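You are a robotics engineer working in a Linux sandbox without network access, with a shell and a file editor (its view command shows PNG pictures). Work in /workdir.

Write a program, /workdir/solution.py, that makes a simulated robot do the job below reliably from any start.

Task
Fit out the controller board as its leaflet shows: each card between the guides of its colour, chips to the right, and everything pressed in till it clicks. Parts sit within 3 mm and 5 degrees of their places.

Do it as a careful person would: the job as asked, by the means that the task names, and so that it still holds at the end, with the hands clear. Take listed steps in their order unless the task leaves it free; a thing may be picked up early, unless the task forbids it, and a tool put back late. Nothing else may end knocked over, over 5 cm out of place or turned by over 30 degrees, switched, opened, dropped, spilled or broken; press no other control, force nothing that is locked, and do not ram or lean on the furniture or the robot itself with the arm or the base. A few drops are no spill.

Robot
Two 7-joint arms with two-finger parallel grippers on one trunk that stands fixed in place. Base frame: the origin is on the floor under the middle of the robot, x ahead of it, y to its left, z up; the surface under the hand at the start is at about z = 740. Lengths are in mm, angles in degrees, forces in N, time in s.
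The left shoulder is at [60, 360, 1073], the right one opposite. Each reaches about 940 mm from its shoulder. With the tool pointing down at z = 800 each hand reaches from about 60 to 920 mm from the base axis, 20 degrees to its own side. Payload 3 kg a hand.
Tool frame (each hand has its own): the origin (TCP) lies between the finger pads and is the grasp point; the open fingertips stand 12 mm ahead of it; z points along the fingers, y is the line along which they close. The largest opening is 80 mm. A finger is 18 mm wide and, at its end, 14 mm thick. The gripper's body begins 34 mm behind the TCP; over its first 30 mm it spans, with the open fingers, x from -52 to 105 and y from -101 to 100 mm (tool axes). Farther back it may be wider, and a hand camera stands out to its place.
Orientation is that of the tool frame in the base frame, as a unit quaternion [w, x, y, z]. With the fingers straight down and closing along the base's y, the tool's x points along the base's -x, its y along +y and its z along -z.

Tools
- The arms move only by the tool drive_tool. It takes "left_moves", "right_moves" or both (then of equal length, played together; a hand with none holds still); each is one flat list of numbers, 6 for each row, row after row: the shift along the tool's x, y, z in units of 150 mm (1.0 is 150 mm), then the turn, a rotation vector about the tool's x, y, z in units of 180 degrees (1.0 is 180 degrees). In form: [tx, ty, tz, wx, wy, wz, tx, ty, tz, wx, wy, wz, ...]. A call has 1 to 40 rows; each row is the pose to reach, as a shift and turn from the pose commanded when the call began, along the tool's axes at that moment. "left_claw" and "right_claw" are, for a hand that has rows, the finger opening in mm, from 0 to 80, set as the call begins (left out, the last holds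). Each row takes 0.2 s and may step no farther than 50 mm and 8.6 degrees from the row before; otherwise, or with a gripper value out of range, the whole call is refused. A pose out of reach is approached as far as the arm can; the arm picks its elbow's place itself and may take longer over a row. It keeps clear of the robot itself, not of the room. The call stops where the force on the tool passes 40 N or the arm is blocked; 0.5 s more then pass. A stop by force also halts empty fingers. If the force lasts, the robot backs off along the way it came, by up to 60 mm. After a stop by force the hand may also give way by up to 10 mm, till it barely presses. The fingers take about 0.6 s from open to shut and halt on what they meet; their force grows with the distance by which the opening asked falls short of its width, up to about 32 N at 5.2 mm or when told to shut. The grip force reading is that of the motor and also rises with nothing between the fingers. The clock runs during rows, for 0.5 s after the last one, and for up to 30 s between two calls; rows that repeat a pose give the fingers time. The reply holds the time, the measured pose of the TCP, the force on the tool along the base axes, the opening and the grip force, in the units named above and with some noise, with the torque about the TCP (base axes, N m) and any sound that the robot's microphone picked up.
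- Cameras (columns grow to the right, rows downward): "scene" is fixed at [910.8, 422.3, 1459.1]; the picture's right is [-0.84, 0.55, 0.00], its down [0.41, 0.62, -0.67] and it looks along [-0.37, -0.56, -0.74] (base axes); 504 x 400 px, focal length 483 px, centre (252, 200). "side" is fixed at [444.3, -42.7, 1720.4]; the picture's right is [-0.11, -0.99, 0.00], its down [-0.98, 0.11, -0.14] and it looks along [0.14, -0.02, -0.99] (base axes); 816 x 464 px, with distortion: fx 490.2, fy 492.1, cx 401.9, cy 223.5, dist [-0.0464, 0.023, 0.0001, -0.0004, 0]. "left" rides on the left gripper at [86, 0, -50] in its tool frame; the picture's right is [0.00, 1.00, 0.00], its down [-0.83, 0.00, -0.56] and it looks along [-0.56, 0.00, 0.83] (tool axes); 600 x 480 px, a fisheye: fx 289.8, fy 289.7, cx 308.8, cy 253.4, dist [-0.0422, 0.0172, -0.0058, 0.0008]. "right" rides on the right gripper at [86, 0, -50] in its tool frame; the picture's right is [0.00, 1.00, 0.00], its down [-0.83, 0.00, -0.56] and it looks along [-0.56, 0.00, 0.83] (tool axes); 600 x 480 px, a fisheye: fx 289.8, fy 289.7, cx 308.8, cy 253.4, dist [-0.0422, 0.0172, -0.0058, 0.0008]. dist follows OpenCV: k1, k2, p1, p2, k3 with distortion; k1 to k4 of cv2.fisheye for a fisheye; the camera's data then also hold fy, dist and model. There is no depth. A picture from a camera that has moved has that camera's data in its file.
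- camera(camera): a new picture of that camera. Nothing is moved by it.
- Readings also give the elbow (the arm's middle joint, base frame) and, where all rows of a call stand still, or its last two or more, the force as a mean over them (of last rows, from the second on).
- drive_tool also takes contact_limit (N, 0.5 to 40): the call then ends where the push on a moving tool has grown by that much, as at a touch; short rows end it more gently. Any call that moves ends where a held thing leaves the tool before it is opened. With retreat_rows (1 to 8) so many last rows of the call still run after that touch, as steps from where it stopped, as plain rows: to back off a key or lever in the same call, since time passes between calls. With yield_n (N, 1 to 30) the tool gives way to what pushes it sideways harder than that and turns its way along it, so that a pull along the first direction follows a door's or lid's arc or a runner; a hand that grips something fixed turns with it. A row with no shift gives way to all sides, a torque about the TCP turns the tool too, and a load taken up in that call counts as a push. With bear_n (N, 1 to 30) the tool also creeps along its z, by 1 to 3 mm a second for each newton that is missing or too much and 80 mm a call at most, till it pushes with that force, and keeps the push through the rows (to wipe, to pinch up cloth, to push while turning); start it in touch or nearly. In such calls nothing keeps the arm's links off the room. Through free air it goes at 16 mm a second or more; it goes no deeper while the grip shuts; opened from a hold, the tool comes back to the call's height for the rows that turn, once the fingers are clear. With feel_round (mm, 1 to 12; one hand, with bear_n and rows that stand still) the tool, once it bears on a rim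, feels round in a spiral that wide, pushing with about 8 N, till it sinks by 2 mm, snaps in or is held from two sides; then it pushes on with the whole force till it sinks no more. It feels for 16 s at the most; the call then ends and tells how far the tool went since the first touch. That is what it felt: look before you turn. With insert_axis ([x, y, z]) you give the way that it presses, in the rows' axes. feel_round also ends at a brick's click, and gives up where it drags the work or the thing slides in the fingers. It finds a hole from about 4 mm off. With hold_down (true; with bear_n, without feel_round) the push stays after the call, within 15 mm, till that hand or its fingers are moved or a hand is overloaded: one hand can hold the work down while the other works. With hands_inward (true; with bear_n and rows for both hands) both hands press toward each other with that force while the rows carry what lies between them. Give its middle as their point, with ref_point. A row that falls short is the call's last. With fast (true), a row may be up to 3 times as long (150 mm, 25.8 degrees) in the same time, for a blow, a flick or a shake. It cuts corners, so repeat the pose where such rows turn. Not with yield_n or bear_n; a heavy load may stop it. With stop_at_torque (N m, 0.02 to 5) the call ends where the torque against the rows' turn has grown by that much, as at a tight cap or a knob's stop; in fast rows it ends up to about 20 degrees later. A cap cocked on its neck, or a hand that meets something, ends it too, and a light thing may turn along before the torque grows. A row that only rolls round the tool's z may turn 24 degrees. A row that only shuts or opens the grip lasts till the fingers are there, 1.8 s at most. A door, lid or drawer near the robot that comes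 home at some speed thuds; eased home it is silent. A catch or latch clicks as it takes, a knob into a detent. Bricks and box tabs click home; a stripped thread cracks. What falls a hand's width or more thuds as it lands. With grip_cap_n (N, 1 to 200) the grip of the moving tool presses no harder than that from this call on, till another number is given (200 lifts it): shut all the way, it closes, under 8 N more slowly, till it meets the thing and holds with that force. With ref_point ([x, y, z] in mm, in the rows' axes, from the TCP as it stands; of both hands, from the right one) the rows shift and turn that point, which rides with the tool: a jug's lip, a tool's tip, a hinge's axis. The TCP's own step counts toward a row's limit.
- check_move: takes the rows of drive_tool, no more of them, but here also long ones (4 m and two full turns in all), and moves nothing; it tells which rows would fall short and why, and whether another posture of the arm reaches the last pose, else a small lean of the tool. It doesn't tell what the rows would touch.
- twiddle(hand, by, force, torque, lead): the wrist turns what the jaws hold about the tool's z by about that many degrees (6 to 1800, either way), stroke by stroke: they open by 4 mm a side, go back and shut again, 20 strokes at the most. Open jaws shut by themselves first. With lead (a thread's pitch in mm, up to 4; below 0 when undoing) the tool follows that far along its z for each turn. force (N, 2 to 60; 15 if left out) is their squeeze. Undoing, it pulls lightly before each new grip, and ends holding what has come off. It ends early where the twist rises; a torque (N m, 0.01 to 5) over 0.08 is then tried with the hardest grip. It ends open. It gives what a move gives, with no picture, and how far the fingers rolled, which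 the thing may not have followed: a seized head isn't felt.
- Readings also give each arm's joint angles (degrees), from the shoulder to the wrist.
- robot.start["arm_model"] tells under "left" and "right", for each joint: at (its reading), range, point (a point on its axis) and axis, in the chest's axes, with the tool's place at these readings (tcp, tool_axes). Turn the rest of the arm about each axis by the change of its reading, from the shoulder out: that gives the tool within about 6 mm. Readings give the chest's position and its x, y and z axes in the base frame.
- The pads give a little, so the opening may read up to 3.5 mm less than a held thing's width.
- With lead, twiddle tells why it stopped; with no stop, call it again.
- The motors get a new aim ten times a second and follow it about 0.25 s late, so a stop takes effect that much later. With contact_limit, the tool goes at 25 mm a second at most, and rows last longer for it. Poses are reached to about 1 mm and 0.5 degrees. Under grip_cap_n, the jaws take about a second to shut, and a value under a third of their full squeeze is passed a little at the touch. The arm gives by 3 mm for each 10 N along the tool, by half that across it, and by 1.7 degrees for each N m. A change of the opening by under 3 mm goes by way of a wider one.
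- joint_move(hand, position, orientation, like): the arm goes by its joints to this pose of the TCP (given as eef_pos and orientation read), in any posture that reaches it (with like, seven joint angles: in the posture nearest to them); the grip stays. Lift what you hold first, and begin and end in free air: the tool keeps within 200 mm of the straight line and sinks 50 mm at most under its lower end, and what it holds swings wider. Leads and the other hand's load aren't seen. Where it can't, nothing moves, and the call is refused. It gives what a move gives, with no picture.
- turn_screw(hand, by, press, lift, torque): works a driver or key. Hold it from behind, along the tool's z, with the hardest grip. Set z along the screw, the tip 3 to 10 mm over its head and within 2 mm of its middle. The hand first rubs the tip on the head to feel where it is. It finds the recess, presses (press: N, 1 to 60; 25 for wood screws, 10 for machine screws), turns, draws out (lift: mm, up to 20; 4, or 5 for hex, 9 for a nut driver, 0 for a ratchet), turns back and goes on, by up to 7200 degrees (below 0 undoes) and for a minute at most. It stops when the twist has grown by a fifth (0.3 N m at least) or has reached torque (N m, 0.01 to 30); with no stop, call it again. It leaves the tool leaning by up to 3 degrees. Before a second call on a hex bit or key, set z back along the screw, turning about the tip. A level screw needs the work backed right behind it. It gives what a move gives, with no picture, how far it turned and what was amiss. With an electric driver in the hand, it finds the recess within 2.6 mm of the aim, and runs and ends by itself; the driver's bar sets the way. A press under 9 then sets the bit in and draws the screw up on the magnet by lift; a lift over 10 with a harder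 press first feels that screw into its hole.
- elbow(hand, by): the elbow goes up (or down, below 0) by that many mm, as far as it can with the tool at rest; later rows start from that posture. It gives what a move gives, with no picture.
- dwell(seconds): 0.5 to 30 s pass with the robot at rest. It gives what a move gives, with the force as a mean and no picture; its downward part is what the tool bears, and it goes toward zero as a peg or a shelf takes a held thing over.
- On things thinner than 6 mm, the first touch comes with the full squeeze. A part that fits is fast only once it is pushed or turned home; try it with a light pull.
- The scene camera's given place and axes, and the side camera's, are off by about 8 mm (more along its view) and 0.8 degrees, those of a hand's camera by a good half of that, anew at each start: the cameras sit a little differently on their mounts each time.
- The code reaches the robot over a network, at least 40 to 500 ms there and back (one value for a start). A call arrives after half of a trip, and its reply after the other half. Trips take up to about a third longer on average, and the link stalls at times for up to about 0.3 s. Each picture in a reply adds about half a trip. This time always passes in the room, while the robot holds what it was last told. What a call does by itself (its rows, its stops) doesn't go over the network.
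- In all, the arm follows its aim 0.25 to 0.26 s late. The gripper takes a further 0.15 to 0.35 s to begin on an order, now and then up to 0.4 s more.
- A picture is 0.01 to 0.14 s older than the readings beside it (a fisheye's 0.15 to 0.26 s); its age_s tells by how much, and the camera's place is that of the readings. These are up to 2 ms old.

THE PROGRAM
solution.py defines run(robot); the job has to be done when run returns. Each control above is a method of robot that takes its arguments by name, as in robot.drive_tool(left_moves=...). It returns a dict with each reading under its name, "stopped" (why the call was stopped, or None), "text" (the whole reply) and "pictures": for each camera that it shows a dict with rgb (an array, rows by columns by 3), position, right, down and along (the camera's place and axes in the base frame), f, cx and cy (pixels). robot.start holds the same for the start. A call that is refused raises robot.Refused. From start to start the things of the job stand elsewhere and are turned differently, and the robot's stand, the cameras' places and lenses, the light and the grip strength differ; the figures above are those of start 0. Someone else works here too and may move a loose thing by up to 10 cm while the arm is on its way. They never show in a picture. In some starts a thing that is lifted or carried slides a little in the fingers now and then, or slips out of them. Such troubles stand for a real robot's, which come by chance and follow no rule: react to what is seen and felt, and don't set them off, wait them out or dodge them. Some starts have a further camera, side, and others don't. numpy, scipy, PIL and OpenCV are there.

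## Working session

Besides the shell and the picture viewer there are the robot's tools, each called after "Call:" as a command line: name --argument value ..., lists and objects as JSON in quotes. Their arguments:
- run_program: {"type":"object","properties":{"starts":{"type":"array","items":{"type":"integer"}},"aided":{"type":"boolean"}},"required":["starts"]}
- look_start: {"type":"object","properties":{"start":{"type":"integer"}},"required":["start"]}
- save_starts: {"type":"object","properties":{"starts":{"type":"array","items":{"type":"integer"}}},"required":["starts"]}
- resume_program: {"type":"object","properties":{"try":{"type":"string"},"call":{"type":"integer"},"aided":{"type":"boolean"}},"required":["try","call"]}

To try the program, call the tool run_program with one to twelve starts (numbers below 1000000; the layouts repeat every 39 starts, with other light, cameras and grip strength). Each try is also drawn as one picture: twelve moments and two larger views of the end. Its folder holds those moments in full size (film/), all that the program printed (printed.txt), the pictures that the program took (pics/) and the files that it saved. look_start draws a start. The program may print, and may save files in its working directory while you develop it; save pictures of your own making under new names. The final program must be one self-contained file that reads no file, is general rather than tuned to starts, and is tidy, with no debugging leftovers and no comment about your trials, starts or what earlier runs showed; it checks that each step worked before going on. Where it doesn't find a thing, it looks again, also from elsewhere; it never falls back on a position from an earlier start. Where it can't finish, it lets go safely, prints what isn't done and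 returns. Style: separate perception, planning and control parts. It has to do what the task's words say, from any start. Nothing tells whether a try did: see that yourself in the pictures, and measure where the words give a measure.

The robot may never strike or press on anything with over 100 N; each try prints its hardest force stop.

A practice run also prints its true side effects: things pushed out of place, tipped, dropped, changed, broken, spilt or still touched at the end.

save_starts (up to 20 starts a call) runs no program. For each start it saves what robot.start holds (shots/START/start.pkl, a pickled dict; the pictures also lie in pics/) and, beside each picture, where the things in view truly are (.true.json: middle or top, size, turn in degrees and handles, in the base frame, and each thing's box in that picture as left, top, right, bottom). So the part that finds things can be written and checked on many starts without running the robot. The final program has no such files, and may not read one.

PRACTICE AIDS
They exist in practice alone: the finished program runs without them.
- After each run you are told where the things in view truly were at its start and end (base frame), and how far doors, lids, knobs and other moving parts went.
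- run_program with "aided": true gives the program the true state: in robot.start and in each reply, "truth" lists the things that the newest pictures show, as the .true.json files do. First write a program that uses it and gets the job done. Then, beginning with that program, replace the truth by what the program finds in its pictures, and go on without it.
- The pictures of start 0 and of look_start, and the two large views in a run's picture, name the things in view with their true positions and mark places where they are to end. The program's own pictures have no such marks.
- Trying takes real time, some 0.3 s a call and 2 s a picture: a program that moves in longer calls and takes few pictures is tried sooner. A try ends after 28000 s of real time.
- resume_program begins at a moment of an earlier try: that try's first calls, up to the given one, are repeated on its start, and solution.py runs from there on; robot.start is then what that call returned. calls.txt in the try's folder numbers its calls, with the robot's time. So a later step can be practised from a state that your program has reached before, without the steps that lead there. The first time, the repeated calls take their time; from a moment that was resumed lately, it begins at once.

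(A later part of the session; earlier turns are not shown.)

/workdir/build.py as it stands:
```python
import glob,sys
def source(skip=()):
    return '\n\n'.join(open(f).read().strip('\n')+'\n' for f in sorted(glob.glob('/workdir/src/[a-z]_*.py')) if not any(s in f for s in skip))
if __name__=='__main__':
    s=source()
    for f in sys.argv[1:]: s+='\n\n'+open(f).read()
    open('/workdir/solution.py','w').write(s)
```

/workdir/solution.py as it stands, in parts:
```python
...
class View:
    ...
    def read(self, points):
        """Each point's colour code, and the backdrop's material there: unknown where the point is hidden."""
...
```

```bash
cd /workdir && cat src/d_edges.py src/f_calibrate.py src/p_arm.py
```

```text
class Edges:
    """The visible edge points of a shape, and how much the picture looks like each one along its normal."""

    def __init__(self, view, shape, pose, others, reach):
        edges, rotation, solids = shape.edges, pose[:3, :3], others + [shape.solids.at(pose)]
        points = carry(pose, edges[:, :3])
        sight = points - view.eye
        first, second = (np.einsum("ni,ni->n", edges[:, k:k + 3] @ rotation.T, sight) < 0 for k in (6, 9))
        keep = np.where(edges[:, 13] > 0, first ^ second, first | second) & view.lens.shows(view.project(points), 6)
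        keep[keep] = view.cast(solids, unit(sight[keep]))[0] > np.linalg.norm(sight[keep], axis=1) - 1
        self.points, self.rows, self.enough = points[keep], np.arange(keep.sum()), keep.sum() > 3
        if not self.enough:
            return
        pixels = view.project(self.points)
        motion = np.stack([view.project(self.points + 0.01 * axis) - pixels for axis in np.eye(3)], -1) / 0.01
        along = unit(np.einsum("nij,nj->ni", motion, edges[keep, 3:6] @ rotation.T))
        self.normal = along[:, ::-1] * [1, -1]
        self.gradient = np.einsum("ni,nij->nj", self.normal, motion)
        offsets = np.arange(-2 * reach - 5, 2 * reach + 6) / 2
        line = pixels[:, None] + offsets[:, None] * self.normal[:, None]
        profile = view.colours(line[:, :, None] + np.array([-0.7, 0.7])[:, None] * along[:, None, None]).mean(2)
        self.slope = np.linalg.norm(profile[:, 5:-3] - profile[:, 3:-5], axis=-1)
        contrast = self.slope / (np.linalg.norm(profile[:, 4:-4], axis=-1) + 0.4)
        beside = view.rays(np.vstack([pixels - 1.5 * self.normal, pixels + 1.5 * self.normal]))
        sides = view.cast(solids, beside)[1].reshape(2, -1, 1)
        chance = np.where(sides == UNKNOWN, 0.6, CHANCES[view.encode(profile), sides])
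        fitting = (chance[0, :, :-8] + 0.1) * (chance[1, :, 8:] + 0.1) * np.where(sides[0] == sides[1], 0.4, 1)
        self.strength, self.offsets = contrast / (contrast + 0.1) * fitting, offsets[4:-4]

    def rates(self, pivot):
        """How many pixels each point moves across its edge for shifts and turns along the pivot's axes."""
        turning = np.radians(np.cross(self.points - pivot[:3, 3], self.gradient))
        return np.hstack([self.gradient @ pivot[:3, :3], turning @ pivot[:3, :3]])

    def support(self, across):
        """For each set of offsets, how well the picture bears it out."""
        columns = np.rint(2 * (across - self.offsets[0])).astype(int).clip(0, len(self.offsets) - 1)
        return self.strength[self.rows, columns].sum(1)

    def match(self, near, sweep):
        """How many pixels off each edge is found, and a weight. The outline first slides by up to sweep pixels."""
        rows, slope = self.rows, self.slope
        shifts = grid(*[np.arange(-sweep, sweep + 1)] * 2)
        across = shifts[np.linalg.norm(shifts, axis=1) <= sweep] @ self.normal.T
        expected = across[self.support(across).argmax()]
        crest = (slope[:, 1:-1] >= slope[:, :-2]) & (slope[:, 1:-1] > slope[:, 2:])
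        worth = crest * self.strength[:, 1:-1] * np.exp(-((self.offsets[1:-1] - expected[:, None]) / near) ** 2)
        best = worth.argmax(1) + 1
        before, top, after = (slope[rows, best + k] for k in (-1, 0, 1))
        found = self.offsets[best] + np.clip((after - before) / (4 * (2 * top - before - after) + 1e-6), -0.25, 0.25)
        return found, self.strength[rows, best] * (worth.max(1) > 0.01) * (np.abs(found - expected) <= near)


def robust_step(rates, found, weight, offset, sigma, scale):
    """Least squares that shrugs off false matches and keeps the unknowns near their expected values."""
    residual = np.zeros(len(found))
    for _ in range(4):
        weighted = rates.T * (weight / (1 + (residual / scale) ** 2))
        step = np.linalg.solve(weighted @ rates + np.diag(sigma ** -2.0), weighted @ found - offset * sigma ** -2.0)
        residual = found - rates @ step
    return step


def refine(views, shape, pose, others, sigma, stages=((4, 0), (3, 0), (2, 0), (2, 0))):
    """Fit a pose to the edges in the views; sigma is its doubt in shift and turn along the base's axes."""
    pivot = frame(carry(pose, shape.body))
    relative, change, sigma = inverse(pivot) @ pose, np.zeros(6), np.maximum(sigma, 1e-3)
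    for near, sweep in stages:
        moved = nudged(pivot, change)
        seen = [Edges(view, shape, moved @ relative, others, near + sweep) for view in views]
        matches = [(edges.rates(frame(moved[:3, 3])), *edges.match(near, sweep)) for edges in seen if edges.enough]
        if not matches:
            break
        rates, found, weight = map(np.concatenate, zip(*matches))
        change += robust_step(rates, found, weight / 2, change, sigma, near / 3)
    return nudged(pivot, change) @ relative
PRINT_HEIGHT, PRINT_SCALE, PATCH = 12, 1.5, 10


def match_printing(views, board, reach):
    """The same marks of the board's printing in pairs of views: view numbers and rays in the cameras."""
    axes = [np.arange(-half, half, 1 / PRINT_SCALE) for half in (105, 200)]
    plane = carry(board, grid(*axes, [PRINT_HEIGHT])).reshape(len(axes[0]), -1, 3)
    reach, solids = int(reach * PRINT_SCALE), [SHAPES["board"].solids.at(board)]
    flats, bare = [], []
    for view in views:
        flats.append(view.colours(view.project(plane)).mean(-1))
        points = plane[2::5, 2::5].reshape(-1, 3)
        seen = view.cast(solids, unit(points - view.eye))[1] == CIRCUIT
        seen &= view.lens.shows(view.project(points)) & (np.linalg.norm(points - view.eye, axis=1) < 370)
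        seen = cv2.resize(seen.reshape(plane[2::5, 2::5].shape[:2]).astype(np.float32), plane.shape[1::-1])
        bare.append(cv2.blur(seen, (2 * PATCH, 2 * PATCH)) > 0.8)
    matches = []
    for i, flat in enumerate(flats):
        marks = cv2.goodFeaturesToTrack(cv2.GaussianBlur(flat, (0, 0), 1), 40, 0.03, PATCH, blockSize=9,
                                        mask=bare[i].astype(np.uint8))
        marks = [] if marks is None else marks[:, 0, ::-1].astype(int)
        for j in range(i):
            shared = [mark for mark in marks if bare[j][tuple(mark)]]
            if len(shared) < 4:
                continue
            likeness = [cv2.matchTemplate(window(flats[j], mark, PATCH + reach), window(flat, mark, PATCH),
                                          cv2.TM_CCOEFF_NORMED) for mark in shared]
            votes = cv2.GaussianBlur((np.clip(likeness, 0, 1) ** 6).sum(0), (0, 0), 2)
            common = np.array(np.unravel_index(votes.argmax(), votes.shape))
            for mark, scores in zip(shared, likeness):
                offset, score = summit(window(scores, common, 6))
                if score > 0.8:
                    moved = np.append((common - reach + offset) / PRINT_SCALE, 0) @ board[:3, :3].T
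                    matches.append((i, j, *(unit(plane[tuple(mark)] + shift - views[k].eye) @ views[k].pose[:3, :3]
                                            for k, shift in ((i, 0), (j, moved)))))
    return [np.array(column) for column in zip(*matches)]


def window(image, centre, radius):
    return cv2.getRectSubPix(image, (2 * radius + 1,) * 2, (float(centre[1]), float(centre[0])))


def summit(scores):
    """Where the highest score lies from the middle, between the pixels, and its value."""
    row, column = np.unravel_index(scores.argmax(), scores.shape)
    if min(row, column) == 0 or max(row, column) == len(scores) - 1:
        return np.zeros(2), 0
    before, top, after = (scores[[row + k, row], [column, column + k]] for k in (-1, 0, 1))
    return [row, column] + (after - before) / (2 * (2 * top - before - after) + 1e-9) - len(scores) // 2, top[0]


def calibrate(views, board, reach):
    """Correct the views' poses such that all agree on the printing.

    Returns how each hand's camera sits off its stated place, and the share of marks that agree.
    """
    matches = match_printing(views, board, reach)
    if not matches:
        return np.zeros((2, 6)), 0
    stated = np.array([view.stated for view in views])
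    owner = [HANDS.index(view.camera) for view in views]

    def corrected(unknowns):
        changes = unknowns.reshape(-1, 6)
        return nudged(stated, changes[owner] + changes[2:])

    def gaps(unknowns):
        poses, ends = corrected(unknowns), []
        for index, rays in zip(matches[:2], matches[2:]):
            eye, way = poses[index, :3, 3], np.einsum("nij,nj->ni", poses[index, :3, :3], rays)
            ends.append(eye + way * (TABLE + PRINT_HEIGHT - eye[:, 2:]) / way[:, 2:])
        return (ends[0] - ends[1])[:, :2].ravel()

    sigma = np.array([4, 4, 8, 0.6, 0.6, 0.6] * 2 + [0.15, 0.15, 0.15, 0.04, 0.04, 0.04] * len(views))
    unknowns = np.zeros(len(sigma))
    for scale in (8, 3, 1, 0.5, 0.3):
        gap = gaps(unknowns)
        rates = np.transpose([gaps(unknowns + step) - gap for step in np.eye(len(sigma)) * 1e-3]) / 1e-3
        unknowns += robust_step(rates, -gap, 2 / scale / (1 + (gap / scale) ** 2), unknowns, sigma, scale)
    for view, pose in zip(views, corrected(unknowns)):
        view.pose = pose
    return unknowns[:12].reshape(2, 6), np.mean(np.abs(gaps(unknowns)) < 0.5)
# ======================================================================================
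# Control
# ======================================================================================

# About how many N push the hand aside by 1 mm.
SIDE_STIFFNESS = 4


class Setback(Exception):
    """A step did not go as planned; the robot has to look and plan again."""


class Hand:
    """One arm's moves, its latest readings, and the part that it holds."""

    def __init__(self, robot, name):
        self.robot, self.name = robot, name
        self.kinematics = Kinematics(robot.start, name)
        self.part = self.grip = self.width = self.first_down = None
        self.clicks = 0
        self.note(robot.start)
        self.mount = inverse(self.pose) @ View(robot.start["pictures"][name], name).stated

    def note(self, reply):
        self.pose = read_pose(reply, self.name)
        self.joints = self.kinematics.solve(self.pose[None], np.array([reply[f"{self.name}_joint angles"]]), 4)[0][0]
        self.opening, self.force = reply[f"{self.name}_grip_width"], np.array(reply[f"{self.name}_wrist_force"])
        self.clicks += bool(re.search(r"heard:.*(snap|click)", reply["text"]))
        return reply

    def call(self, control, **arguments):
        try:
            return self.note(getattr(self.robot, control)(**arguments))
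        except self.robot.Refused as refusal:
            raise Setback(f"the {self.name} arm refused a move: {refusal}") from None

    def has_hold(self):
        return self.part is not None and self.opening > 1

    def knows_grip(self):
        """Whether the part sits in the fingers as planned."""
        return self.width is not None and abs(self.opening + 1 - self.width) < 3

    def height_over(self, pose):
        return self.pose[2, 3] - pose[2, 3]

    def follow(self, path, halvings=3):
        """Go through the postures; a move that is refused is tried in two halves."""
        if path is None:
            raise Setback(f"the {self.name} arm has no free way")
        for joints in path:
            pose = self.kinematics.forward(joints)[0]
            x, y, z, w = Rotation.from_matrix(pose[:3, :3]).as_quat().tolist()
            try:
                reply = self.call("joint_move", hand=self.name, position=pose[:3, 3].tolist(),
                                  orientation=[w, x, y, z], like=joints.tolist())
            except Setback:
                if not halvings:
                    raise
                self.follow([(self.joints + joints) / 2, joints], halvings - 1)
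            else:
                if reply["stopped"]:
                    raise Setback(f"the {self.name} arm did not get there ({reply['stopped']})")

    def drive(self, shifts, opening=None, **options):
        """Move without turning, through shifts that are given along the base axes."""
        rows = np.pad(shifts @ self.pose[:3, :3] / 150, ((0, 0), (0, 3)))
        options[f"{self.name}_moves"] = rows.ravel().tolist()
        if opening is not None:
            options[f"{self.name}_claw"] = float(np.clip(opening, 0, 80))
        return self.call("drive_tool", **options)

    def grope(self, rise, force, pace=4.0):
        """Move up or down, by pace mm a row, until the push has grown by the force; tells whether it did."""
        heights = np.linspace(0, rise, int(min(abs(rise) / pace, 39)) + 2)[1:]
        return bool(self.drive(np.outer(heights, EZ), contact_limit=force)["stopped"])

    def push(self, force, enough=lambda: False):
        """Push down step by step till it clicks, bears the force or is told enough, and ease off.

        The arm gives sideways under load, which would cock a part, so each step steers against that.
        """
        clicks, place, aim = self.clicks, self.pose[:2, 3], self.pose[:3, 3]
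        for _ in range(12):
            step = np.append(place - self.pose[:2, 3] + self.force[:2] / SIDE_STIFFNESS, -2.5)
            if self.drive(step[None])["stopped"]:
                return
            aim = aim + step
            if self.clicks > clicks or self.force[2] > force or enough():
                break
        self.drive((self.pose[:3, 3] - aim)[None])

    def bear_down(self, shifts, force, **options):
        return self.drive(shifts, bear_n=force, insert_axis=(-self.pose[2, :3]).tolist(), **options)

    def feel_in(self, force, width):
        """Feel downward for a hole and push into it; tells whether one was felt."""
        return "sank" in (self.bear_down(np.zeros((2, 3)), force, feel_round=width)["stopped"] or "")

    def rock(self, force, radius):
        """Bear down while going round in a circle that widens and shrinks again."""
        radii = radius * np.interp(np.arange(30), (0, 10, 24, 29), (0, 1, 1, 0))
        self.bear_down(radii[:, None] * (turn(np.outer(30 * np.arange(30), EZ)) @ EX), force)

    def set_opening(self, opening):
        self.drive(np.zeros((1, 3)), opening)
        if opening and abs(self.opening - min(opening, 80)) > 1.5:
            self.drive(np.zeros((3, 3)), opening)

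    def settle(self):
        self.call("dwell", seconds=0.5)

    def picture(self):
        self.settle()
        return self.robot.camera(camera=self.name)["pictures"][self.name]
```

```bash
cd /workdir && cat src/k_motion.py
```

```text
# ======================================================================================
# Planning
# ======================================================================================

MARGINS = (12, 8, 5, 3, 2, 1)
MARGIN_COSTS = np.array([0, 0.2, 0.6, 1.4, 3, 6, np.inf])
SAFE_HEIGHT = TABLE + 110
DOWN = np.diag([-1.0, 1, -1])


class Kinematics:
    """Joint angles to tool poses and back, for many poses at once."""

    def __init__(self, start, hand):
        model = start["arm_model"][hand]
        chest = frame(start["chest position"], np.transpose(start["chest axes"]))
        self.axes = unit(np.array(model["axis"]) @ chest[:3, :3].T)
        self.points = carry(chest, np.array(model["point"], float))
        self.tool = chest @ frame(model["tcp"], np.transpose(model["tool_axes"]))
        self.at = np.array(model["at"])
        self.low, self.high = np.transpose(model["range"]) + [[6], [-6]]
        self.cross = np.cross(np.eye(3), self.axes[:, None])
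        self.shoulder = self.points[0]
        self.side = np.sign(self.shoulder[1])

    def forward(self, joints):
        """The tool's poses, and a point on and the direction of each joint's axis."""
        angles = np.radians(joints - self.at)[..., None, None]
        turns = np.eye(3) + np.sin(angles) * self.cross + (1 - np.cos(angles)) * (self.cross @ self.cross)
        steps = frame(self.points - (turns @ self.points[..., None])[..., 0], turns)
        links = [steps[..., 0, :, :]]
        for i in range(1, 7):
            links.append(links[-1] @ steps[..., i, :, :])
        links = np.stack(links, -3)
        points = (links[..., :3, :3] @ self.points[..., None])[..., 0] + links[..., :3, 3]
        return links[..., -1, :, :] @ self.tool, points, (links[..., :3, :3] @ self.axes[..., None])[..., 0]

    def solve(self, poses, seeds, rounds=25):
        """Joint angles near the seeds that reach the poses, and whether they do.

        A joint that runs into its limit leaves the work to the others.
        """
        joints = wanted = np.clip(seeds, self.low, self.high)
        for _ in range(rounds):
            tool, points, axes = self.forward(joints)
            twist = np.cross(tool[:, :3, :3], poses[:, :3, :3], axis=1).sum(2) / 2
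            facing = np.einsum("nij,nij->n", tool[:, :3, :3], poses[:, :3, :3]) > 1
            twist = np.where(facing[:, None], twist, unit(twist))
            error = np.hstack([(poses[:, :3, 3] - tool[:, :3, 3]) / 300, twist])
            if np.abs(error).max() < 2e-4:
                break
            jacobian = np.concatenate([np.cross(axes, tool[:, None, :3, 3] - points) / 300, axes], 2)
            weighted = jacobian * np.where(joints == wanted, [1, 1, 0.15, 1, 1, 1, 1], 0.005)[..., None]
            damping = (1e-4 + 0.05 * (error ** 2).sum(1))[:, None, None] * np.eye(6)
            step = weighted @ np.linalg.solve(np.swapaxes(jacobian, 1, 2) @ weighted + damping, error[..., None])
            wanted = joints + np.clip(np.degrees(step[..., 0]), -30, 30)
            joints = np.clip(wanted, self.low, self.high)
        return joints, np.abs(error).max(1) < 1e-3

    def seeds(self, poses, swivel):
        """A posture with the elbow up, turned toward each pose."""
        wrist = poses[:, :3, 3] - 207 * poses[:, :3, 2] - self.shoulder
        bearing = np.degrees(np.arctan2(wrist[:, 1], wrist[:, 0]))
        joints = np.tile([0.0, 30, swivel, 100, 0, 50, 0], (len(poses), 1))
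        joints[:, 0] = bearing * self.axes[0, 2] - swivel * 0.7
        tool, _, axes = self.forward(joints)
        a, b = tool[:, :3, :2], poses[:, :3, :2]
        sine = np.einsum("nij,ni->n", np.cross(a, b, axis=1), axes[:, 6])
        roll = np.degrees(np.arctan2(sine, np.einsum("nij,nij->n", a, b)))
        middle = (self.low[6] + self.high[6]) / 2
        joints[:, 6] = (roll - middle + 180) % 360 - 180 + middle
        return joints

    def stretch(self, poses):
        """The least distance from shoulder to wrist that each pose needs."""
        axis = poses[..., :3, 2]
        offset = poses[..., :3, 3] - 207 * axis - self.shoulder
        along = (offset * axis).sum(-1)
        return np.hypot(along, np.linalg.norm(offset - along[..., None] * axis, axis=-1) - 88)

    def bulk(self, joints):
        """Points on the skin of the elbow, the forearm and the wrist."""
        tool, points, _ = self.forward(joints)
        elbow, wrist = points[:, 3], points[:, 4]
        balls = ((elbow, 128), (0.6 * elbow + 0.4 * wrist, 105), (0.25 * elbow + 0.75 * wrist, 105), (wrist, 75),
                 (carry(tool, -190 * EZ), 65))
        ways = unit(grid((-1, 0, 1), (-1, 0, 1), (-1, 0)))
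        return np.concatenate([centre[:, None] + radius * ways for centre, radius in balls], 1)


class Terrain:
    """The height of everything as seen from above, grown sideways by each of the margins."""

    CORNER, SIZE = np.array([100, -900]), np.array([1200, 1600])

    def __init__(self, groups):
        height = np.full(self.SIZE, TABLE, np.float32)
        solids = join(groups)
        for pose, half, is_round in zip(solids.pose, solids.half, solids.round):
            if half.min() > 0.3:
                self.stamp(height, pose, np.maximum(half, 3), is_round)
        self.height, self.levels = height, {}
        for margin in range(1, MARGINS[0] + 1):
            shape = cv2.MORPH_RECT if margin % 5 in (2, 4) else cv2.MORPH_CROSS
            height = cv2.dilate(height, cv2.getStructuringElement(shape, (3, 3)))
            if margin in MARGINS:
                self.levels[margin] = height.ravel()

    def stamp(self, height, pose, half, is_round):
        extent = np.abs(pose[:3, :3]) @ half
        low, high = (np.clip(np.rint(pose[:2, 3] + side * (extent[:2] + 1)) - self.CORNER, 0, self.SIZE).astype(int)
                     for side in (-1, 1))
        patch, top = height[low[0]:high[0], low[1]:high[1]], pose[2, 3] + extent[2]
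        if patch.size > 1e5 and pose[2, 2] > 0.999:
            np.maximum(patch, top, out=patch)
        elif patch.size:
            above = grid(np.arange(low[0], high[0]), np.arange(low[1], high[1]), [top + 1]) + [*self.CORNER, 0]
            drop = pierce(carry(inverse(pose), above), -pose[2, :3], half, is_round)
            np.maximum(patch, (top + 1 - drop).reshape(patch.shape), out=patch)

    def cells(self, points):
        x, y = (np.clip(points[..., k] + (0.5 - self.CORNER[k]).item(), 0, self.SIZE[k] - 1).astype(np.int32)
                for k in (0, 1))
        return x * self.SIZE[1].item() + y

    def room(self, points, skim=False):
        """For each set of points, the index of the widest margin that it keeps.

        Points that skim may come close to what is right under them.
        """
        cells, heights = self.cells(points).ravel(), points[..., 2].ravel()
        tight = np.flatnonzero(heights < self.levels[MARGINS[0]][cells] + MARGINS[0])
        rank = np.zeros(len(points), int)
        for margin in MARGINS:
            tight = tight[heights[tight] < self.levels[margin][cells[tight]] + (0.7 if skim else margin)]
            rank[np.unique(tight // points.shape[1])] += 1
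        return rank

    def room_at(self, poses, points, skim=False):
        """The same for points that are carried to each of the poses."""
        poses, points = poses.astype(np.float32), points.astype(np.float32)
        return np.concatenate([self.room(carry(poses[k:k + 400], points), skim) for k in range(0, len(poses) + 1, 400)])

    def covers(self, points):
        return points[..., 2] < self.height.ravel()[self.cells(points)]

    def openness(self, places):
        """How far the bare table reaches around each place."""
        distances = cv2.distanceTransform((self.height < TABLE + 1).astype(np.uint8), cv2.DIST_L2, 5)
        return distances.ravel()[self.cells(places)]

    def free_spots(self, low, high, count=3):
        """Places between two corners with much bare table around them."""
        places = grid(np.arange(low[0], high[0], 10), np.arange(low[1], high[1], 10))
        room = np.minimum(self.openness(places), 125)
        score = np.where(room > 40, room - 0.1 * np.linalg.norm(places - places.mean(0), axis=1), -np.inf)
        spots = []
        while len(spots) < count and score.max() > -np.inf:
            spots.append(places[score.argmax()])
            score[np.linalg.norm(places - spots[-1], axis=1) < 150] = -np.inf
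        return spots


def hand_skin():
    """Points on the shut fingers, and on the rest of the hand with some room to spare."""
    fingers, rest = hand_solids(0.02)
    tips = np.unique(fingers.lattice(6, skin=True)[0].round(2), axis=0)
    fine, coarse = (rest.lattice(step, inset=-1.5, skin=True)[0] for step in (8, 16))
    return tips, np.vstack([fine[fine[:, 2] > -53], coarse[coarse[:, 2] <= -53]])


FINGER_SKIN, HAND_SKIN = hand_skin()


def finger_skin(opening):
    return FINGER_SKIN + np.outer(np.sign(FINGER_SKIN[:, 1]), EY * opening / 2)


class Router:
    """Postures and joint paths of one arm that keep clear of the terrain."""

    def __init__(self, arm, terrain, opening=0.0, load=np.zeros((0, 3))):
        self.arm, self.terrain = arm, terrain
        self.skin = np.vstack([finger_skin(opening), load, HAND_SKIN])

    def postures(self, poses, rise=0):
        """Joint angles for each pose, from which the tool can also rise, and what they cost."""
        joints, costs = np.zeros((len(poses), 7)), np.full(len(poses), np.inf)
        for swivel, penalty in ((0, 0), (-30, 0.3), (30, 0.5), (-60, 0.8), (-90, 1.2)):
            rows = np.flatnonzero((costs > penalty + 0.5) & (self.arm.stretch(poses) < 717))
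            if not len(rows):
                break
            low, reached = self.arm.solve(poses[rows], self.arm.seeds(poses[rows], swivel))
            high, risen = self.arm.solve(shifted(poses[rows], rise * EZ), low)
            free = self.terrain.room(np.hstack([self.arm.bulk(low), self.arm.bulk(high)])) == 0
            bent = np.clip(1.5 - np.abs(low[:, 5]) / 15, 0, 2) + np.clip(np.abs(low[:, 4]) / 40 - 1.5, 0, 2)
            slack = np.minimum([low, high] - self.arm.low, self.arm.high - [low, high]).min((0, 2))
            cost = penalty + bent + np.clip(1.5 - slack / 4, 0, 2)
            contorted = (np.abs(low[:, 0]) > 110) | (np.abs(high - low).max(1) > 45)
            cost[contorted | ~(reached & risen & free)] = np.inf
            better = cost < costs[rows]
            joints[rows[better]], costs[rows[better]] = low[better], cost[better]
        return joints, costs

    def follow(self, joints, pose):
        """The posture at a pose near the given one, or None."""
        found, reached = self.arm.solve(pose[None], joints[None])
        return found[0] if reached[0] else None

    def pose(self, joints):
        return self.arm.forward(joints)[0]

    def rise(self, poses):
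        """How far the hand and its load have to rise to be over all that may stand on the table."""
        return SAFE_HEIGHT - poses[..., 2, 3] - (poses[..., 2, :3] @ self.skin.T).min(-1)

    def approach(self, pose):
        """From how high above a pose the hand has to move with care."""
        rises = np.arange(10, 101, 5)
        return rises[self.terrain.room_at(shifted(pose, np.outer(rises, EZ)), self.skin).clip(1).argmin()]

    def room(self, path):
        return np.maximum(self.terrain.room_at(self.pose(path), self.skin), self.terrain.room(self.arm.bulk(path)))

    def is_free(self, start, goal):
        path = np.linspace(start, goal, int(np.abs(goal - start).max() / 1.5) + 3)
        rank, rise = self.room(path), self.rise(self.pose(path))
        return rank.max() <= max(1, rank[0], rank[-1]) and rank[1:-1].max() < len(MARGINS) \
            and rise.max() <= max(12, rise[0] + 1, rise[-1] + 1)

    def bow(self, start, goal):
        """How far the tool strays from the straight line, and how far it sinks under its lower end."""
        places = self.pose(np.linspace(start, goal, 9))[:, :3, 3]
        stray = np.linalg.norm(np.cross(places - places[0], unit(places[-1] - places[0])), axis=1).max()
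        return stray, places[[0, -1], 2].min() - places[:, 2].min()

    def straight(self, start, pose, tolerance):
        """Postures along a straight line to the pose, or None."""
        goal = self.follow(start, pose)
        if goal is None or self.bow(start, goal)[0] <= tolerance:
            return None if goal is None else [goal]
        here = self.pose(start)
        first = self.straight(start, nudged(here, difference(here, pose) / 2), tolerance)
        second = first and self.straight(first[-1], pose, tolerance)
        return second and first + second

    def split(self, start, goal):
        stray, sink = self.bow(start, goal)
        if stray < 150 and sink < 35 and np.abs(goal - start).max() < 140:
            return [goal]
        return self.split(start, (start + goal) / 2) + self.split((start + goal) / 2, goal)

    def route(self, start, goal):
        """Postures that lead from start to goal, over higher ground where need be, or None."""
        def raised(joints, rise):
            higher = self.follow(joints, shifted(self.pose(joints), rise * EZ)) if rise else None
            return [] if higher is None else [higher]

        middle = (start + goal) / 2
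        tucked = np.array([middle[0], -15, 0, 120, 0, 70, middle[6]])
        rises = sorted(itertools.product((0, 50, 110, 190), repeat=2), key=lambda pair: sum(pair) + 60 * all(pair))
        for via, (first, last) in itertools.product(([], [tucked]), rises):
            stops = [start] + raised(start, first) + via + raised(goal, last) + [goal]
            if all(self.is_free(a, b) for a, b in zip(stops, stops[1:])):
                return [joints for a, b in zip(stops, stops[1:]) for joints in self.split(a, b)]
        return None


def viewpoints(mount, target, distance, yaw, pitch):
    """Poses of the tool that aim its camera at the target, from the one asked for to easier ones."""
    poses = []
    for farther, lean, share in ((0, 0, 1), (25, 0, 1), (0, 15, 1), (30, 15, 1), (30, 25, 1), (30, 25, 0.7),
                                 (70, 30, 0.5)):
        rotation = turn(-lean * EY) @ turn(share * yaw * EZ) @ turn(pitch * EY) @ DOWN
        poses.append(frame(target - rotation @ (mount[:3, 3] + (distance + farther) * mount[:3, 2]), rotation))
    return np.array(poses)
```

```bash
cd /workdir && cat src/l_plan.py
```

```text
PAD = grid(np.arange(-8.5, 9), [0], np.arange(-9.5, 12))
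# How much wider than a part the fingers may be opened beside it, and what that costs.
GAPS = ((14, 0), (9, 0.4), (6, 1.2), (3.5, 3))
TRANSFER_COST, PRESS_COST = 4, 2.5
PARKED = {"right": frame((400, -390, 1040), DOWN), "left": frame((400, 450, 1040), DOWN)}


def pinches(shape):
    """The ways to close the fingers on a shape: a frame whose y is that way, the half sizes in it, and a cost."""
    sideways = yawed(shape.body, np.arange(0, max(360 // shape.turns, 90), 90))
    ways = [(way, np.abs(shape.half @ way[:3, :3]), abs(way[0, 1]) * max(shape.body[2] - 40, 0) / 12)
            for way in sideways]
    endways = frame(shape.height / 2 * EZ, np.transpose([[EY, EZ, EX], [-EY, -EZ, EX]], (0, 2, 1)))
    return ways + [(way, np.array([shape.half[1], shape.height / 2, shape.half[0]]), 2) for way in endways
                   if shape.height < 60]


@lru_cache(None)
def grasps_of(shape):
    """Ways to hold a shape, but for its symmetry: the tool's poses in its frame, and what each costs."""
    poses, costs = [], []
    for (way, half, penalty), pitch in itertools.product(pinches(shape), range(-180, 180, 5)):
        endways, rotation = abs(way[2, 1]) > 0.5, turn(pitch * EY) @ DOWN
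        if endways and abs(pitch - 90) > 15 and (shape.turns > 2 or pitch < 0):
            continue
        pad, side = PAD @ rotation.T, -1 if rotation[0, 2] < 0 else 1
        across = np.append(side * (half[0] - 1.5 - (side * pad[:, 0]).max() - 2.5 * np.arange(-4, 10)), 0)
        places = grid(across, [0], np.arange(half[2] + 8, -half[2] - 9, -2.5))
        face, scale = ((3.5, 1, half[2]), 2.2) if shape.turns > 2 and not endways else (half, 1)
        touching = (np.abs(places[:, None] + pad) < face).all(-1)
        count = touching.sum(1) + 1e-6
        on_pad = touching @ PAD / count[:, None]
        off_centre = np.abs(places[:, 0] + on_pad @ rotation[0])
        shallow = (np.abs(places - 11 * rotation[:, 2]) > half).any(1)
        cost = (180 / scale / count - 0.6).clip(0) + 0.15 * off_centre + 0.04 * (np.abs(on_pad[:, 0]) + half[1])
        for k in np.flatnonzero((scale * count > 45) & (off_centre < 6) & (on_pad[:, 2] > 0.9) & shallow):
            tool = way @ frame(places[k], rotation)
            x, y, z = carry(inverse(tool), shape.skin).T
            between = y[(np.abs(x) < 8) & (z < 10.5) & (z > -9)]
            if z.min() > -28 and np.abs(y[(np.abs(x) < 11) & (z < 14)]).max() < half[1] + 0.2 \
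                    and (not endways or (len(between) and np.ptp(between) > 2 * half[1] - 0.5)):
                poses.append(tool)
                costs.append(cost[k] + penalty)
    return np.array(poses), np.array(costs)


def snatches(shape, pose):
    """Rough ways to take a thing however it lies: the tool's poses, how wide it is there, and what each costs."""
    points, normals, _ = shape.solids.at(pose).surface(int(3 * shape.shadow))
    middle, bit, found = points.mean(0), np.linalg.norm(normals[0]), []
    for yaw, pitch, slant in grid(range(0, 360, 15), range(-48, 49, 12), range(-30, 31, 15)):
        rotation = turn(yaw * EZ) @ turn(slant * EX) @ turn(pitch * EY) @ DOWN
        local, facing = (points - middle) @ rotation, unit(normals) @ rotation[:, 1]
        places = grid(np.arange(-36, 37, 4), local[:, 2].min() + np.arange(-6, 28, 2.5))
        contacts = []
        for side in (-1, 1):
            face = np.column_stack([local, 1 - side * facing])[side * facing > 0.6]
            under = (np.abs(face[:, 0] - places[:, :1]) < 7) & (np.abs(face[:, 2] - places[:, 1:]) < 9.5)
            reach = np.where(under, side * face[:, 1], -1e3)
            touching = under & (reach > reach.max(1, keepdims=True, initial=-1e3) - 1.5)
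            contacts.append((touching @ face / touching.sum(1, keepdims=True).clip(1), bit * touching.sum(1)))
        (first, second), areas = map(np.array, zip(*contacts))
        width, centre, twist = (second - first)[:, 1], (first + second)[:, :3] / 2, (first + second)[:, 3]
        skew = np.linalg.norm((second - first)[:, ::2], axis=1) / width.clip(1)
        lever = np.linalg.norm(centre @ rotation[:2].T, axis=1)
        cost = 60 / areas.min(0).clip(1) + 4 * skew + 12 * twist + lever / 8
        rows = np.flatnonzero((areas.min(0) > 8) & (skew < 0.8) & (width > 7) & (width < 74))
        tools = frame(middle, rotation) @ frame(np.insert(places[rows], 1, centre[rows, 1], 1))
        found.append((tools, np.ceil(width[rows]), cost[rows]))
    return map(np.concatenate, zip(*found))


def clear_of_other_arm(name, tools):
    """Whether a hand at each of the poses keeps clear of the other arm when that is parked."""
    other = PARKED[HANDS[1 - HANDS.index(name)]]
    x, y = (tools[:, :2, 3] - other[:2, 3]).T
    return (y * np.sign(other[1, 3]) < -195) & (np.hypot(x, y) > 260)


def width_at(shape, grips):
    """How wide the shape is between the fingers."""
    return 2 * np.append(shape.half[:2], shape.height / 2)[np.abs(grips[..., :3, 1]).argmax(-1)]


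@dataclass(eq=False)
class Stop:
    """A place where a part can be let go: on the "table", in a "slot", or "loosely" or "home" in its socket.

    Its depth is how far the part then reaches into the hole.
    """
    way: str
    pose: np.ndarray
    depth: float = 0
    holder: Thing = None

    @property
    def final(self):
        return self.way in ("loosely", "home")


@dataclass
class Transfer:
    """One hand takes a part with one grip and lets it go at a stop, where it is to have the target's pose.

    With no stop, the grip is a rough one that only serves to put the part aside.
    """
    hand: str
    grip: np.ndarray
    opening: float
    cost: float
    stop: Stop = None
    target: np.ndarray = None
    release: float = 0


@dataclass
class Drag:
    """One hand sets its shut fingertips on a part, with the tool at this pose, and draws it over the table."""
    hand: str
    tool: np.ndarray
    shift: np.ndarray


def socket_stops(shape, socket):
    loosely = [Stop("loosely", shifted(socket, (shape.entry - 4.5) * EZ), 4.5)] if shape.entry < 20 else []
    return [Stop("home", socket, shape.entry)] + loosely


class Planner:
    """Finds the cheapest chain of transfers that takes a part to one of its goals."""

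    def __init__(self, arms, solids, shape, failures=(), held=None):
        """Failures are pairs of a hand and a tool's pose to be avoided; held is the hand and grip that have it."""
        self.terrain, self.shape, self.failures, self.held = Terrain(solids), shape, failures, held
        self.routers = [Router(arms[name], self.terrain) for name in HANDS]
        self.grips, self.grip_costs = grasps_of(shape)
        if held:
            self.grips, self.grip_costs = np.vstack([self.grips, [held[1]]]), np.append(self.grip_costs, 0)
        self.widths = width_at(shape, self.grips).round()
        self.families = np.unique(self.grips[:, :3, :3].round(3) + 0, axis=0, return_inverse=True)[1].ravel()
        self.ratings = {}

    def clearance_costs(self, tools, widths, ease):
        """What the hand's closeness to other things costs at each pose, and the best opening there."""
        costs, openings = np.full(len(tools), np.inf), np.zeros(len(tools))
        tilt, slant = np.degrees(np.arccos((-tools[:, 2, 2]).clip(-1, 1))), np.abs(tools[:, 2, 1])
        rows = np.flatnonzero(tools[:, 2, 3] > TABLE + 12)
        body = MARGIN_COSTS[self.terrain.room_at(tools[rows], HAND_SKIN)]
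        rows, body = rows[body < np.inf], body[body < np.inf]
        for width, (gap, penalty) in itertools.product(np.unique(widths), GAPS):
            some = rows[(widths[rows] == width) & (costs[rows] > penalty * ease[rows])]
            fingers = finger_skin(min(width + gap, 80))
            cost = MARGIN_COSTS[self.terrain.room_at(tools[some], fingers, skim=True)] + penalty * ease[some]
            openings[some[cost < costs[some]]] = width + gap
            costs[some] = np.minimum(costs[some], cost)
        costs[rows] += body + (tilt[rows] / 50) ** 2 + 8 * slant[rows]
        return costs, openings

    def reach_costs(self, tools, families, clearance):
        """What each pose costs each arm; one posture is sought for each family of like poses."""
        costs = np.full((len(HANDS), len(tools)), np.inf)
        for cost, name, router in zip(costs, HANDS, self.routers):
            stretch = router.arm.stretch(tools)
            rows = np.flatnonzero((clearance < np.inf) & (stretch < 712) & clear_of_other_arm(name, tools))
            rows = rows[np.argsort(clearance[rows])]
            _, first, family = np.unique(families[rows], return_index=True, return_inverse=True)
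            cost[rows] = router.postures(tools[rows[first]], 110)[1][family] + (stretch[rows] - 690).clip(0) / 15
            for _, failed in filter(lambda failure: failure[0] == name, self.failures):
                cost[rows] += 4 * (np.linalg.norm(difference(failed, tools[rows]), axis=1) < 22)
        return costs

    def rate(self, stops):
        """For each stop, hand and grip: the cost, and the part's spin and the opening that go with it."""
        new = [stop for stop in stops if stop not in self.ratings]
        if new:
            poses = np.array([stop.pose for stop in new])[:, None] @ self.shape.spins
            slant, rise = (poses[..., 2, :3] @ self.grips[:, :3, k].T for k in (1, 2))
            stop, spin, grip = np.nonzero((rise < -0.47) & (np.abs(slant) < 0.42))
            tools, ease = poses[stop, spin] @ self.grips[grip], np.array([0.4 if s.final else 1 for s in new])
            costs, openings = np.full((len(HANDS), *rise.shape), np.inf, np.float32), np.zeros(rise.shape, np.float32)
            clearance, openings[stop, spin, grip] = self.clearance_costs(tools, self.widths[grip], ease[stop])
            for width in np.unique(self.widths):
                rows = np.flatnonzero((self.widths[grip] == width) & (clearance < np.inf))
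                clearance[rows[self.terrain.room_at(tools[rows], finger_skin(width), True) == len(MARGINS)]] = np.inf
            families = np.ravel_multi_index((stop, spin, self.families[grip]), rise.shape)
            costs[:, stop, spin, grip] = clearance + self.reach_costs(tools, families, clearance)
            for stop, cost, opening in zip(new, costs.swapaxes(0, 1), openings):
                self.ratings[stop] = cost.min(1), cost.argmin(1), opening
        return np.array([self.ratings[stop][0] for stop in stops])

    def choice(self, stop, hand, grip):
        _, spins, openings = self.ratings[stop]
        return self.shape.spins[spins[hand, grip]], openings[spins[hand, grip], grip]

    def chain(self, start, goals, between):
        """The first transfer of the cheapest chain, or None. With no start, the part is in a hand."""
        stops = goals + between
        rates = self.rate(stops)
        to_go = np.array([PRESS_COST * (stop.way == "loosely") for stop in goals] + [np.inf] * len(between))
        for _ in range(4):
            holding = (rates + to_go[:, None, None]).min(0) + self.grip_costs + TRANSFER_COST
            to_go[len(goals):] = (rates[len(goals):] + holding).min((1, 2))
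        if start:
            totals = self.rate([start])[0] + holding
            hand, grip = np.unravel_index(totals.argmin(), totals.shape)
            cost, (spin, opening) = totals[hand, grip], self.choice(start, hand, grip)
        else:
            hand, grip = HANDS.index(self.held[0]), -1
            cost, spin, opening = holding[hand, grip], np.eye(4), 0
        if cost == np.inf:
            return None
        stop = stops[(rates[:, hand, grip] + to_go).argmin()]
        last_spin, release = self.choice(stop, hand, grip)
        for end, turned in ((start, spin), (stop, last_spin)):
            if end and self.routers[hand].postures(end.pose @ turned @ self.grips[[grip]], 110)[1][0] == np.inf:
                self.ratings[end][0][hand, self.families == self.families[grip]] = np.inf
                return self.chain(start, goals, between)
        return Transfer(HANDS[hand], spin @ self.grips[grip], opening, cost, stop,
                        stop.pose @ last_spin @ inverse(spin), release)

    def table_stops(self, spots, rests):
        return [Stop("table", self.shape.resting(rest, spot, yaw)) for spot in spots for rest in rests
                for yaw in range(0, 360 // self.shape.turns if abs(rest[2, 2]) > 0.9 else 360, 45)]

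    def plan(self, pose, goals, slots, spots):
        """The next transfer for a part, by way of slots and spots on the table where that is better."""
        start, between, best = None if self.held else Stop("table", pose), [], None
        if start and self.rate([start]).min() == np.inf:
            return None
        rests = self.shape.rests
        steady = (rests[:, 2, 2] > -0.9) & (np.abs(rests[:, 2, 0]) < 0.9)
        for more, bound in (([], 3), (slots, 4.5), (self.table_stops(spots, rests[steady]), np.inf),
                            (self.table_stops(spots, rests[~steady]), np.inf)):
            between += more
            best = self.chain(start, goals, between)
            if best and best.cost < bound * TRANSFER_COST:
                break
        return best

    def snatch(self, pose):
        """The best rough grip on a part, or None; here the part itself has to be among the solids."""
        tools, widths, costs = snatches(self.shape, pose)
        clearance, openings = self.clearance_costs(tools, widths, np.ones(len(tools)))
        families = np.unique(tools[:, :3, :3].round(3) + 0, axis=0, return_inverse=True)[1].ravel()
        costs = costs + clearance + self.reach_costs(tools, families, clearance)
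        if costs.min(initial=np.inf) == np.inf:
            return None
        hand, best = np.unravel_index(costs.argmin(), costs.shape)
        return Transfer(HANDS[hand], inverse(pose) @ tools[best], openings[best], costs.min())

    def touch(self, points):
        """The hand and the tool's pose with which shut fingers best touch the first point from above, or None.

        From there they can go on to the other points.
        """
        leans = [0 * EX] + [angle * axis for angle in (-35, -25, -15, 15, 25, 35) for axis in (EX, EY)]
        rotations = (turn(np.outer(np.arange(0, 360, 15), EZ))[:, None] @ turn(leans) @ DOWN).reshape(-1, 3, 3)
        lowest = -np.sign(rotations[:, 2].round(3)) * [9, 14, 12]
        tools = frame(points[:, None], rotations) @ frame(-lowest)
        room = np.max([self.terrain.room_at(poses, np.vstack([FINGER_SKIN, HAND_SKIN])) for poses in tools], 0)
        clearance = MARGIN_COSTS[room] + 12 * (1 + rotations[:, 2, 2])
        costs = clearance + self.reach_costs(tools[0], np.arange(len(rotations)), clearance)
        hand, best = np.unravel_index(costs.argmin(), costs.shape)
        return (HANDS[hand], tools[0, best]) if costs.min() < np.inf else None

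    def drag(self, pose, low, high):
        """How fingertips can draw a part that lies flat into the open, best between two corners; or None."""
        skin = carry(pose, self.shape.skin)
        middle, top = skin.mean(0), skin[:, 2].max()
        shifts = np.arange(0, 161, 5)[:, None, None] * (turn(np.outer(np.arange(0, 360, 15), EZ)) @ EX)
        covered = self.terrain.covers(middle + shifts[:, :, None] + 0.8 * (skin - middle)).sum(-1)
        ends = (middle + shifts)[..., :2]
        astray = np.linalg.norm(ends - ends.clip(low, high), axis=-1)
        gain = np.minimum(self.terrain.openness(ends), 55) - 0.1 * np.linalg.norm(shifts, axis=-1) - 0.3 * astray
        gain = np.where((covered > covered[0]).cumsum(0), 0, gain - gain[0])
        end, way = np.unravel_index(gain.argmax(), gain.shape)
        touch = gain.max() > 5 and top < TABLE + 25 and self.touch(shifts[:end + 1, way] + [*middle[:2], top])
        return Drag(*touch, shifts[end, way]) if touch else None
```

```bash
cd /workdir && python build.py && awk 'length>120' solution.py | wc -l && python -c "import ast;ast.parse(open('solution.py').read())" && (python -m pyflakes solution.py 2>&1 | head) ; grep -n -i -E "open\(|pickle|truth|start ?[0-9]|trial|debug" solution.py | head; wc -l solution.py; rm -rf src_047; cp -r src src_047; cp solution.py tmp/solution_047.py; ls runs/046_start693 runs/038_start653; ls runs | grep -E "start(70[2-9]|7[1-9][0-9])" | head
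```

```text
0
python3.13: No module named pyflakes
616:        trials = nudged(pivots, random.normal(size=(count, 6)) * sigma * 0.7 ** k) @ inverse(pivots) @ parents
617:        trials = above_table(shape, trials)
618:        poses, scores = np.concatenate([poses[best], trials]), np.append(scores[best], merit(views, shape, trials))
2243 solution.py
runs/038_start653:
calls.txt
film
film.png
pics
printed.txt
solution.py

runs/046_start693:
calls.txt
film
film.png
log.txt
pics
printed.txt
snap.pkl
solution.py
```

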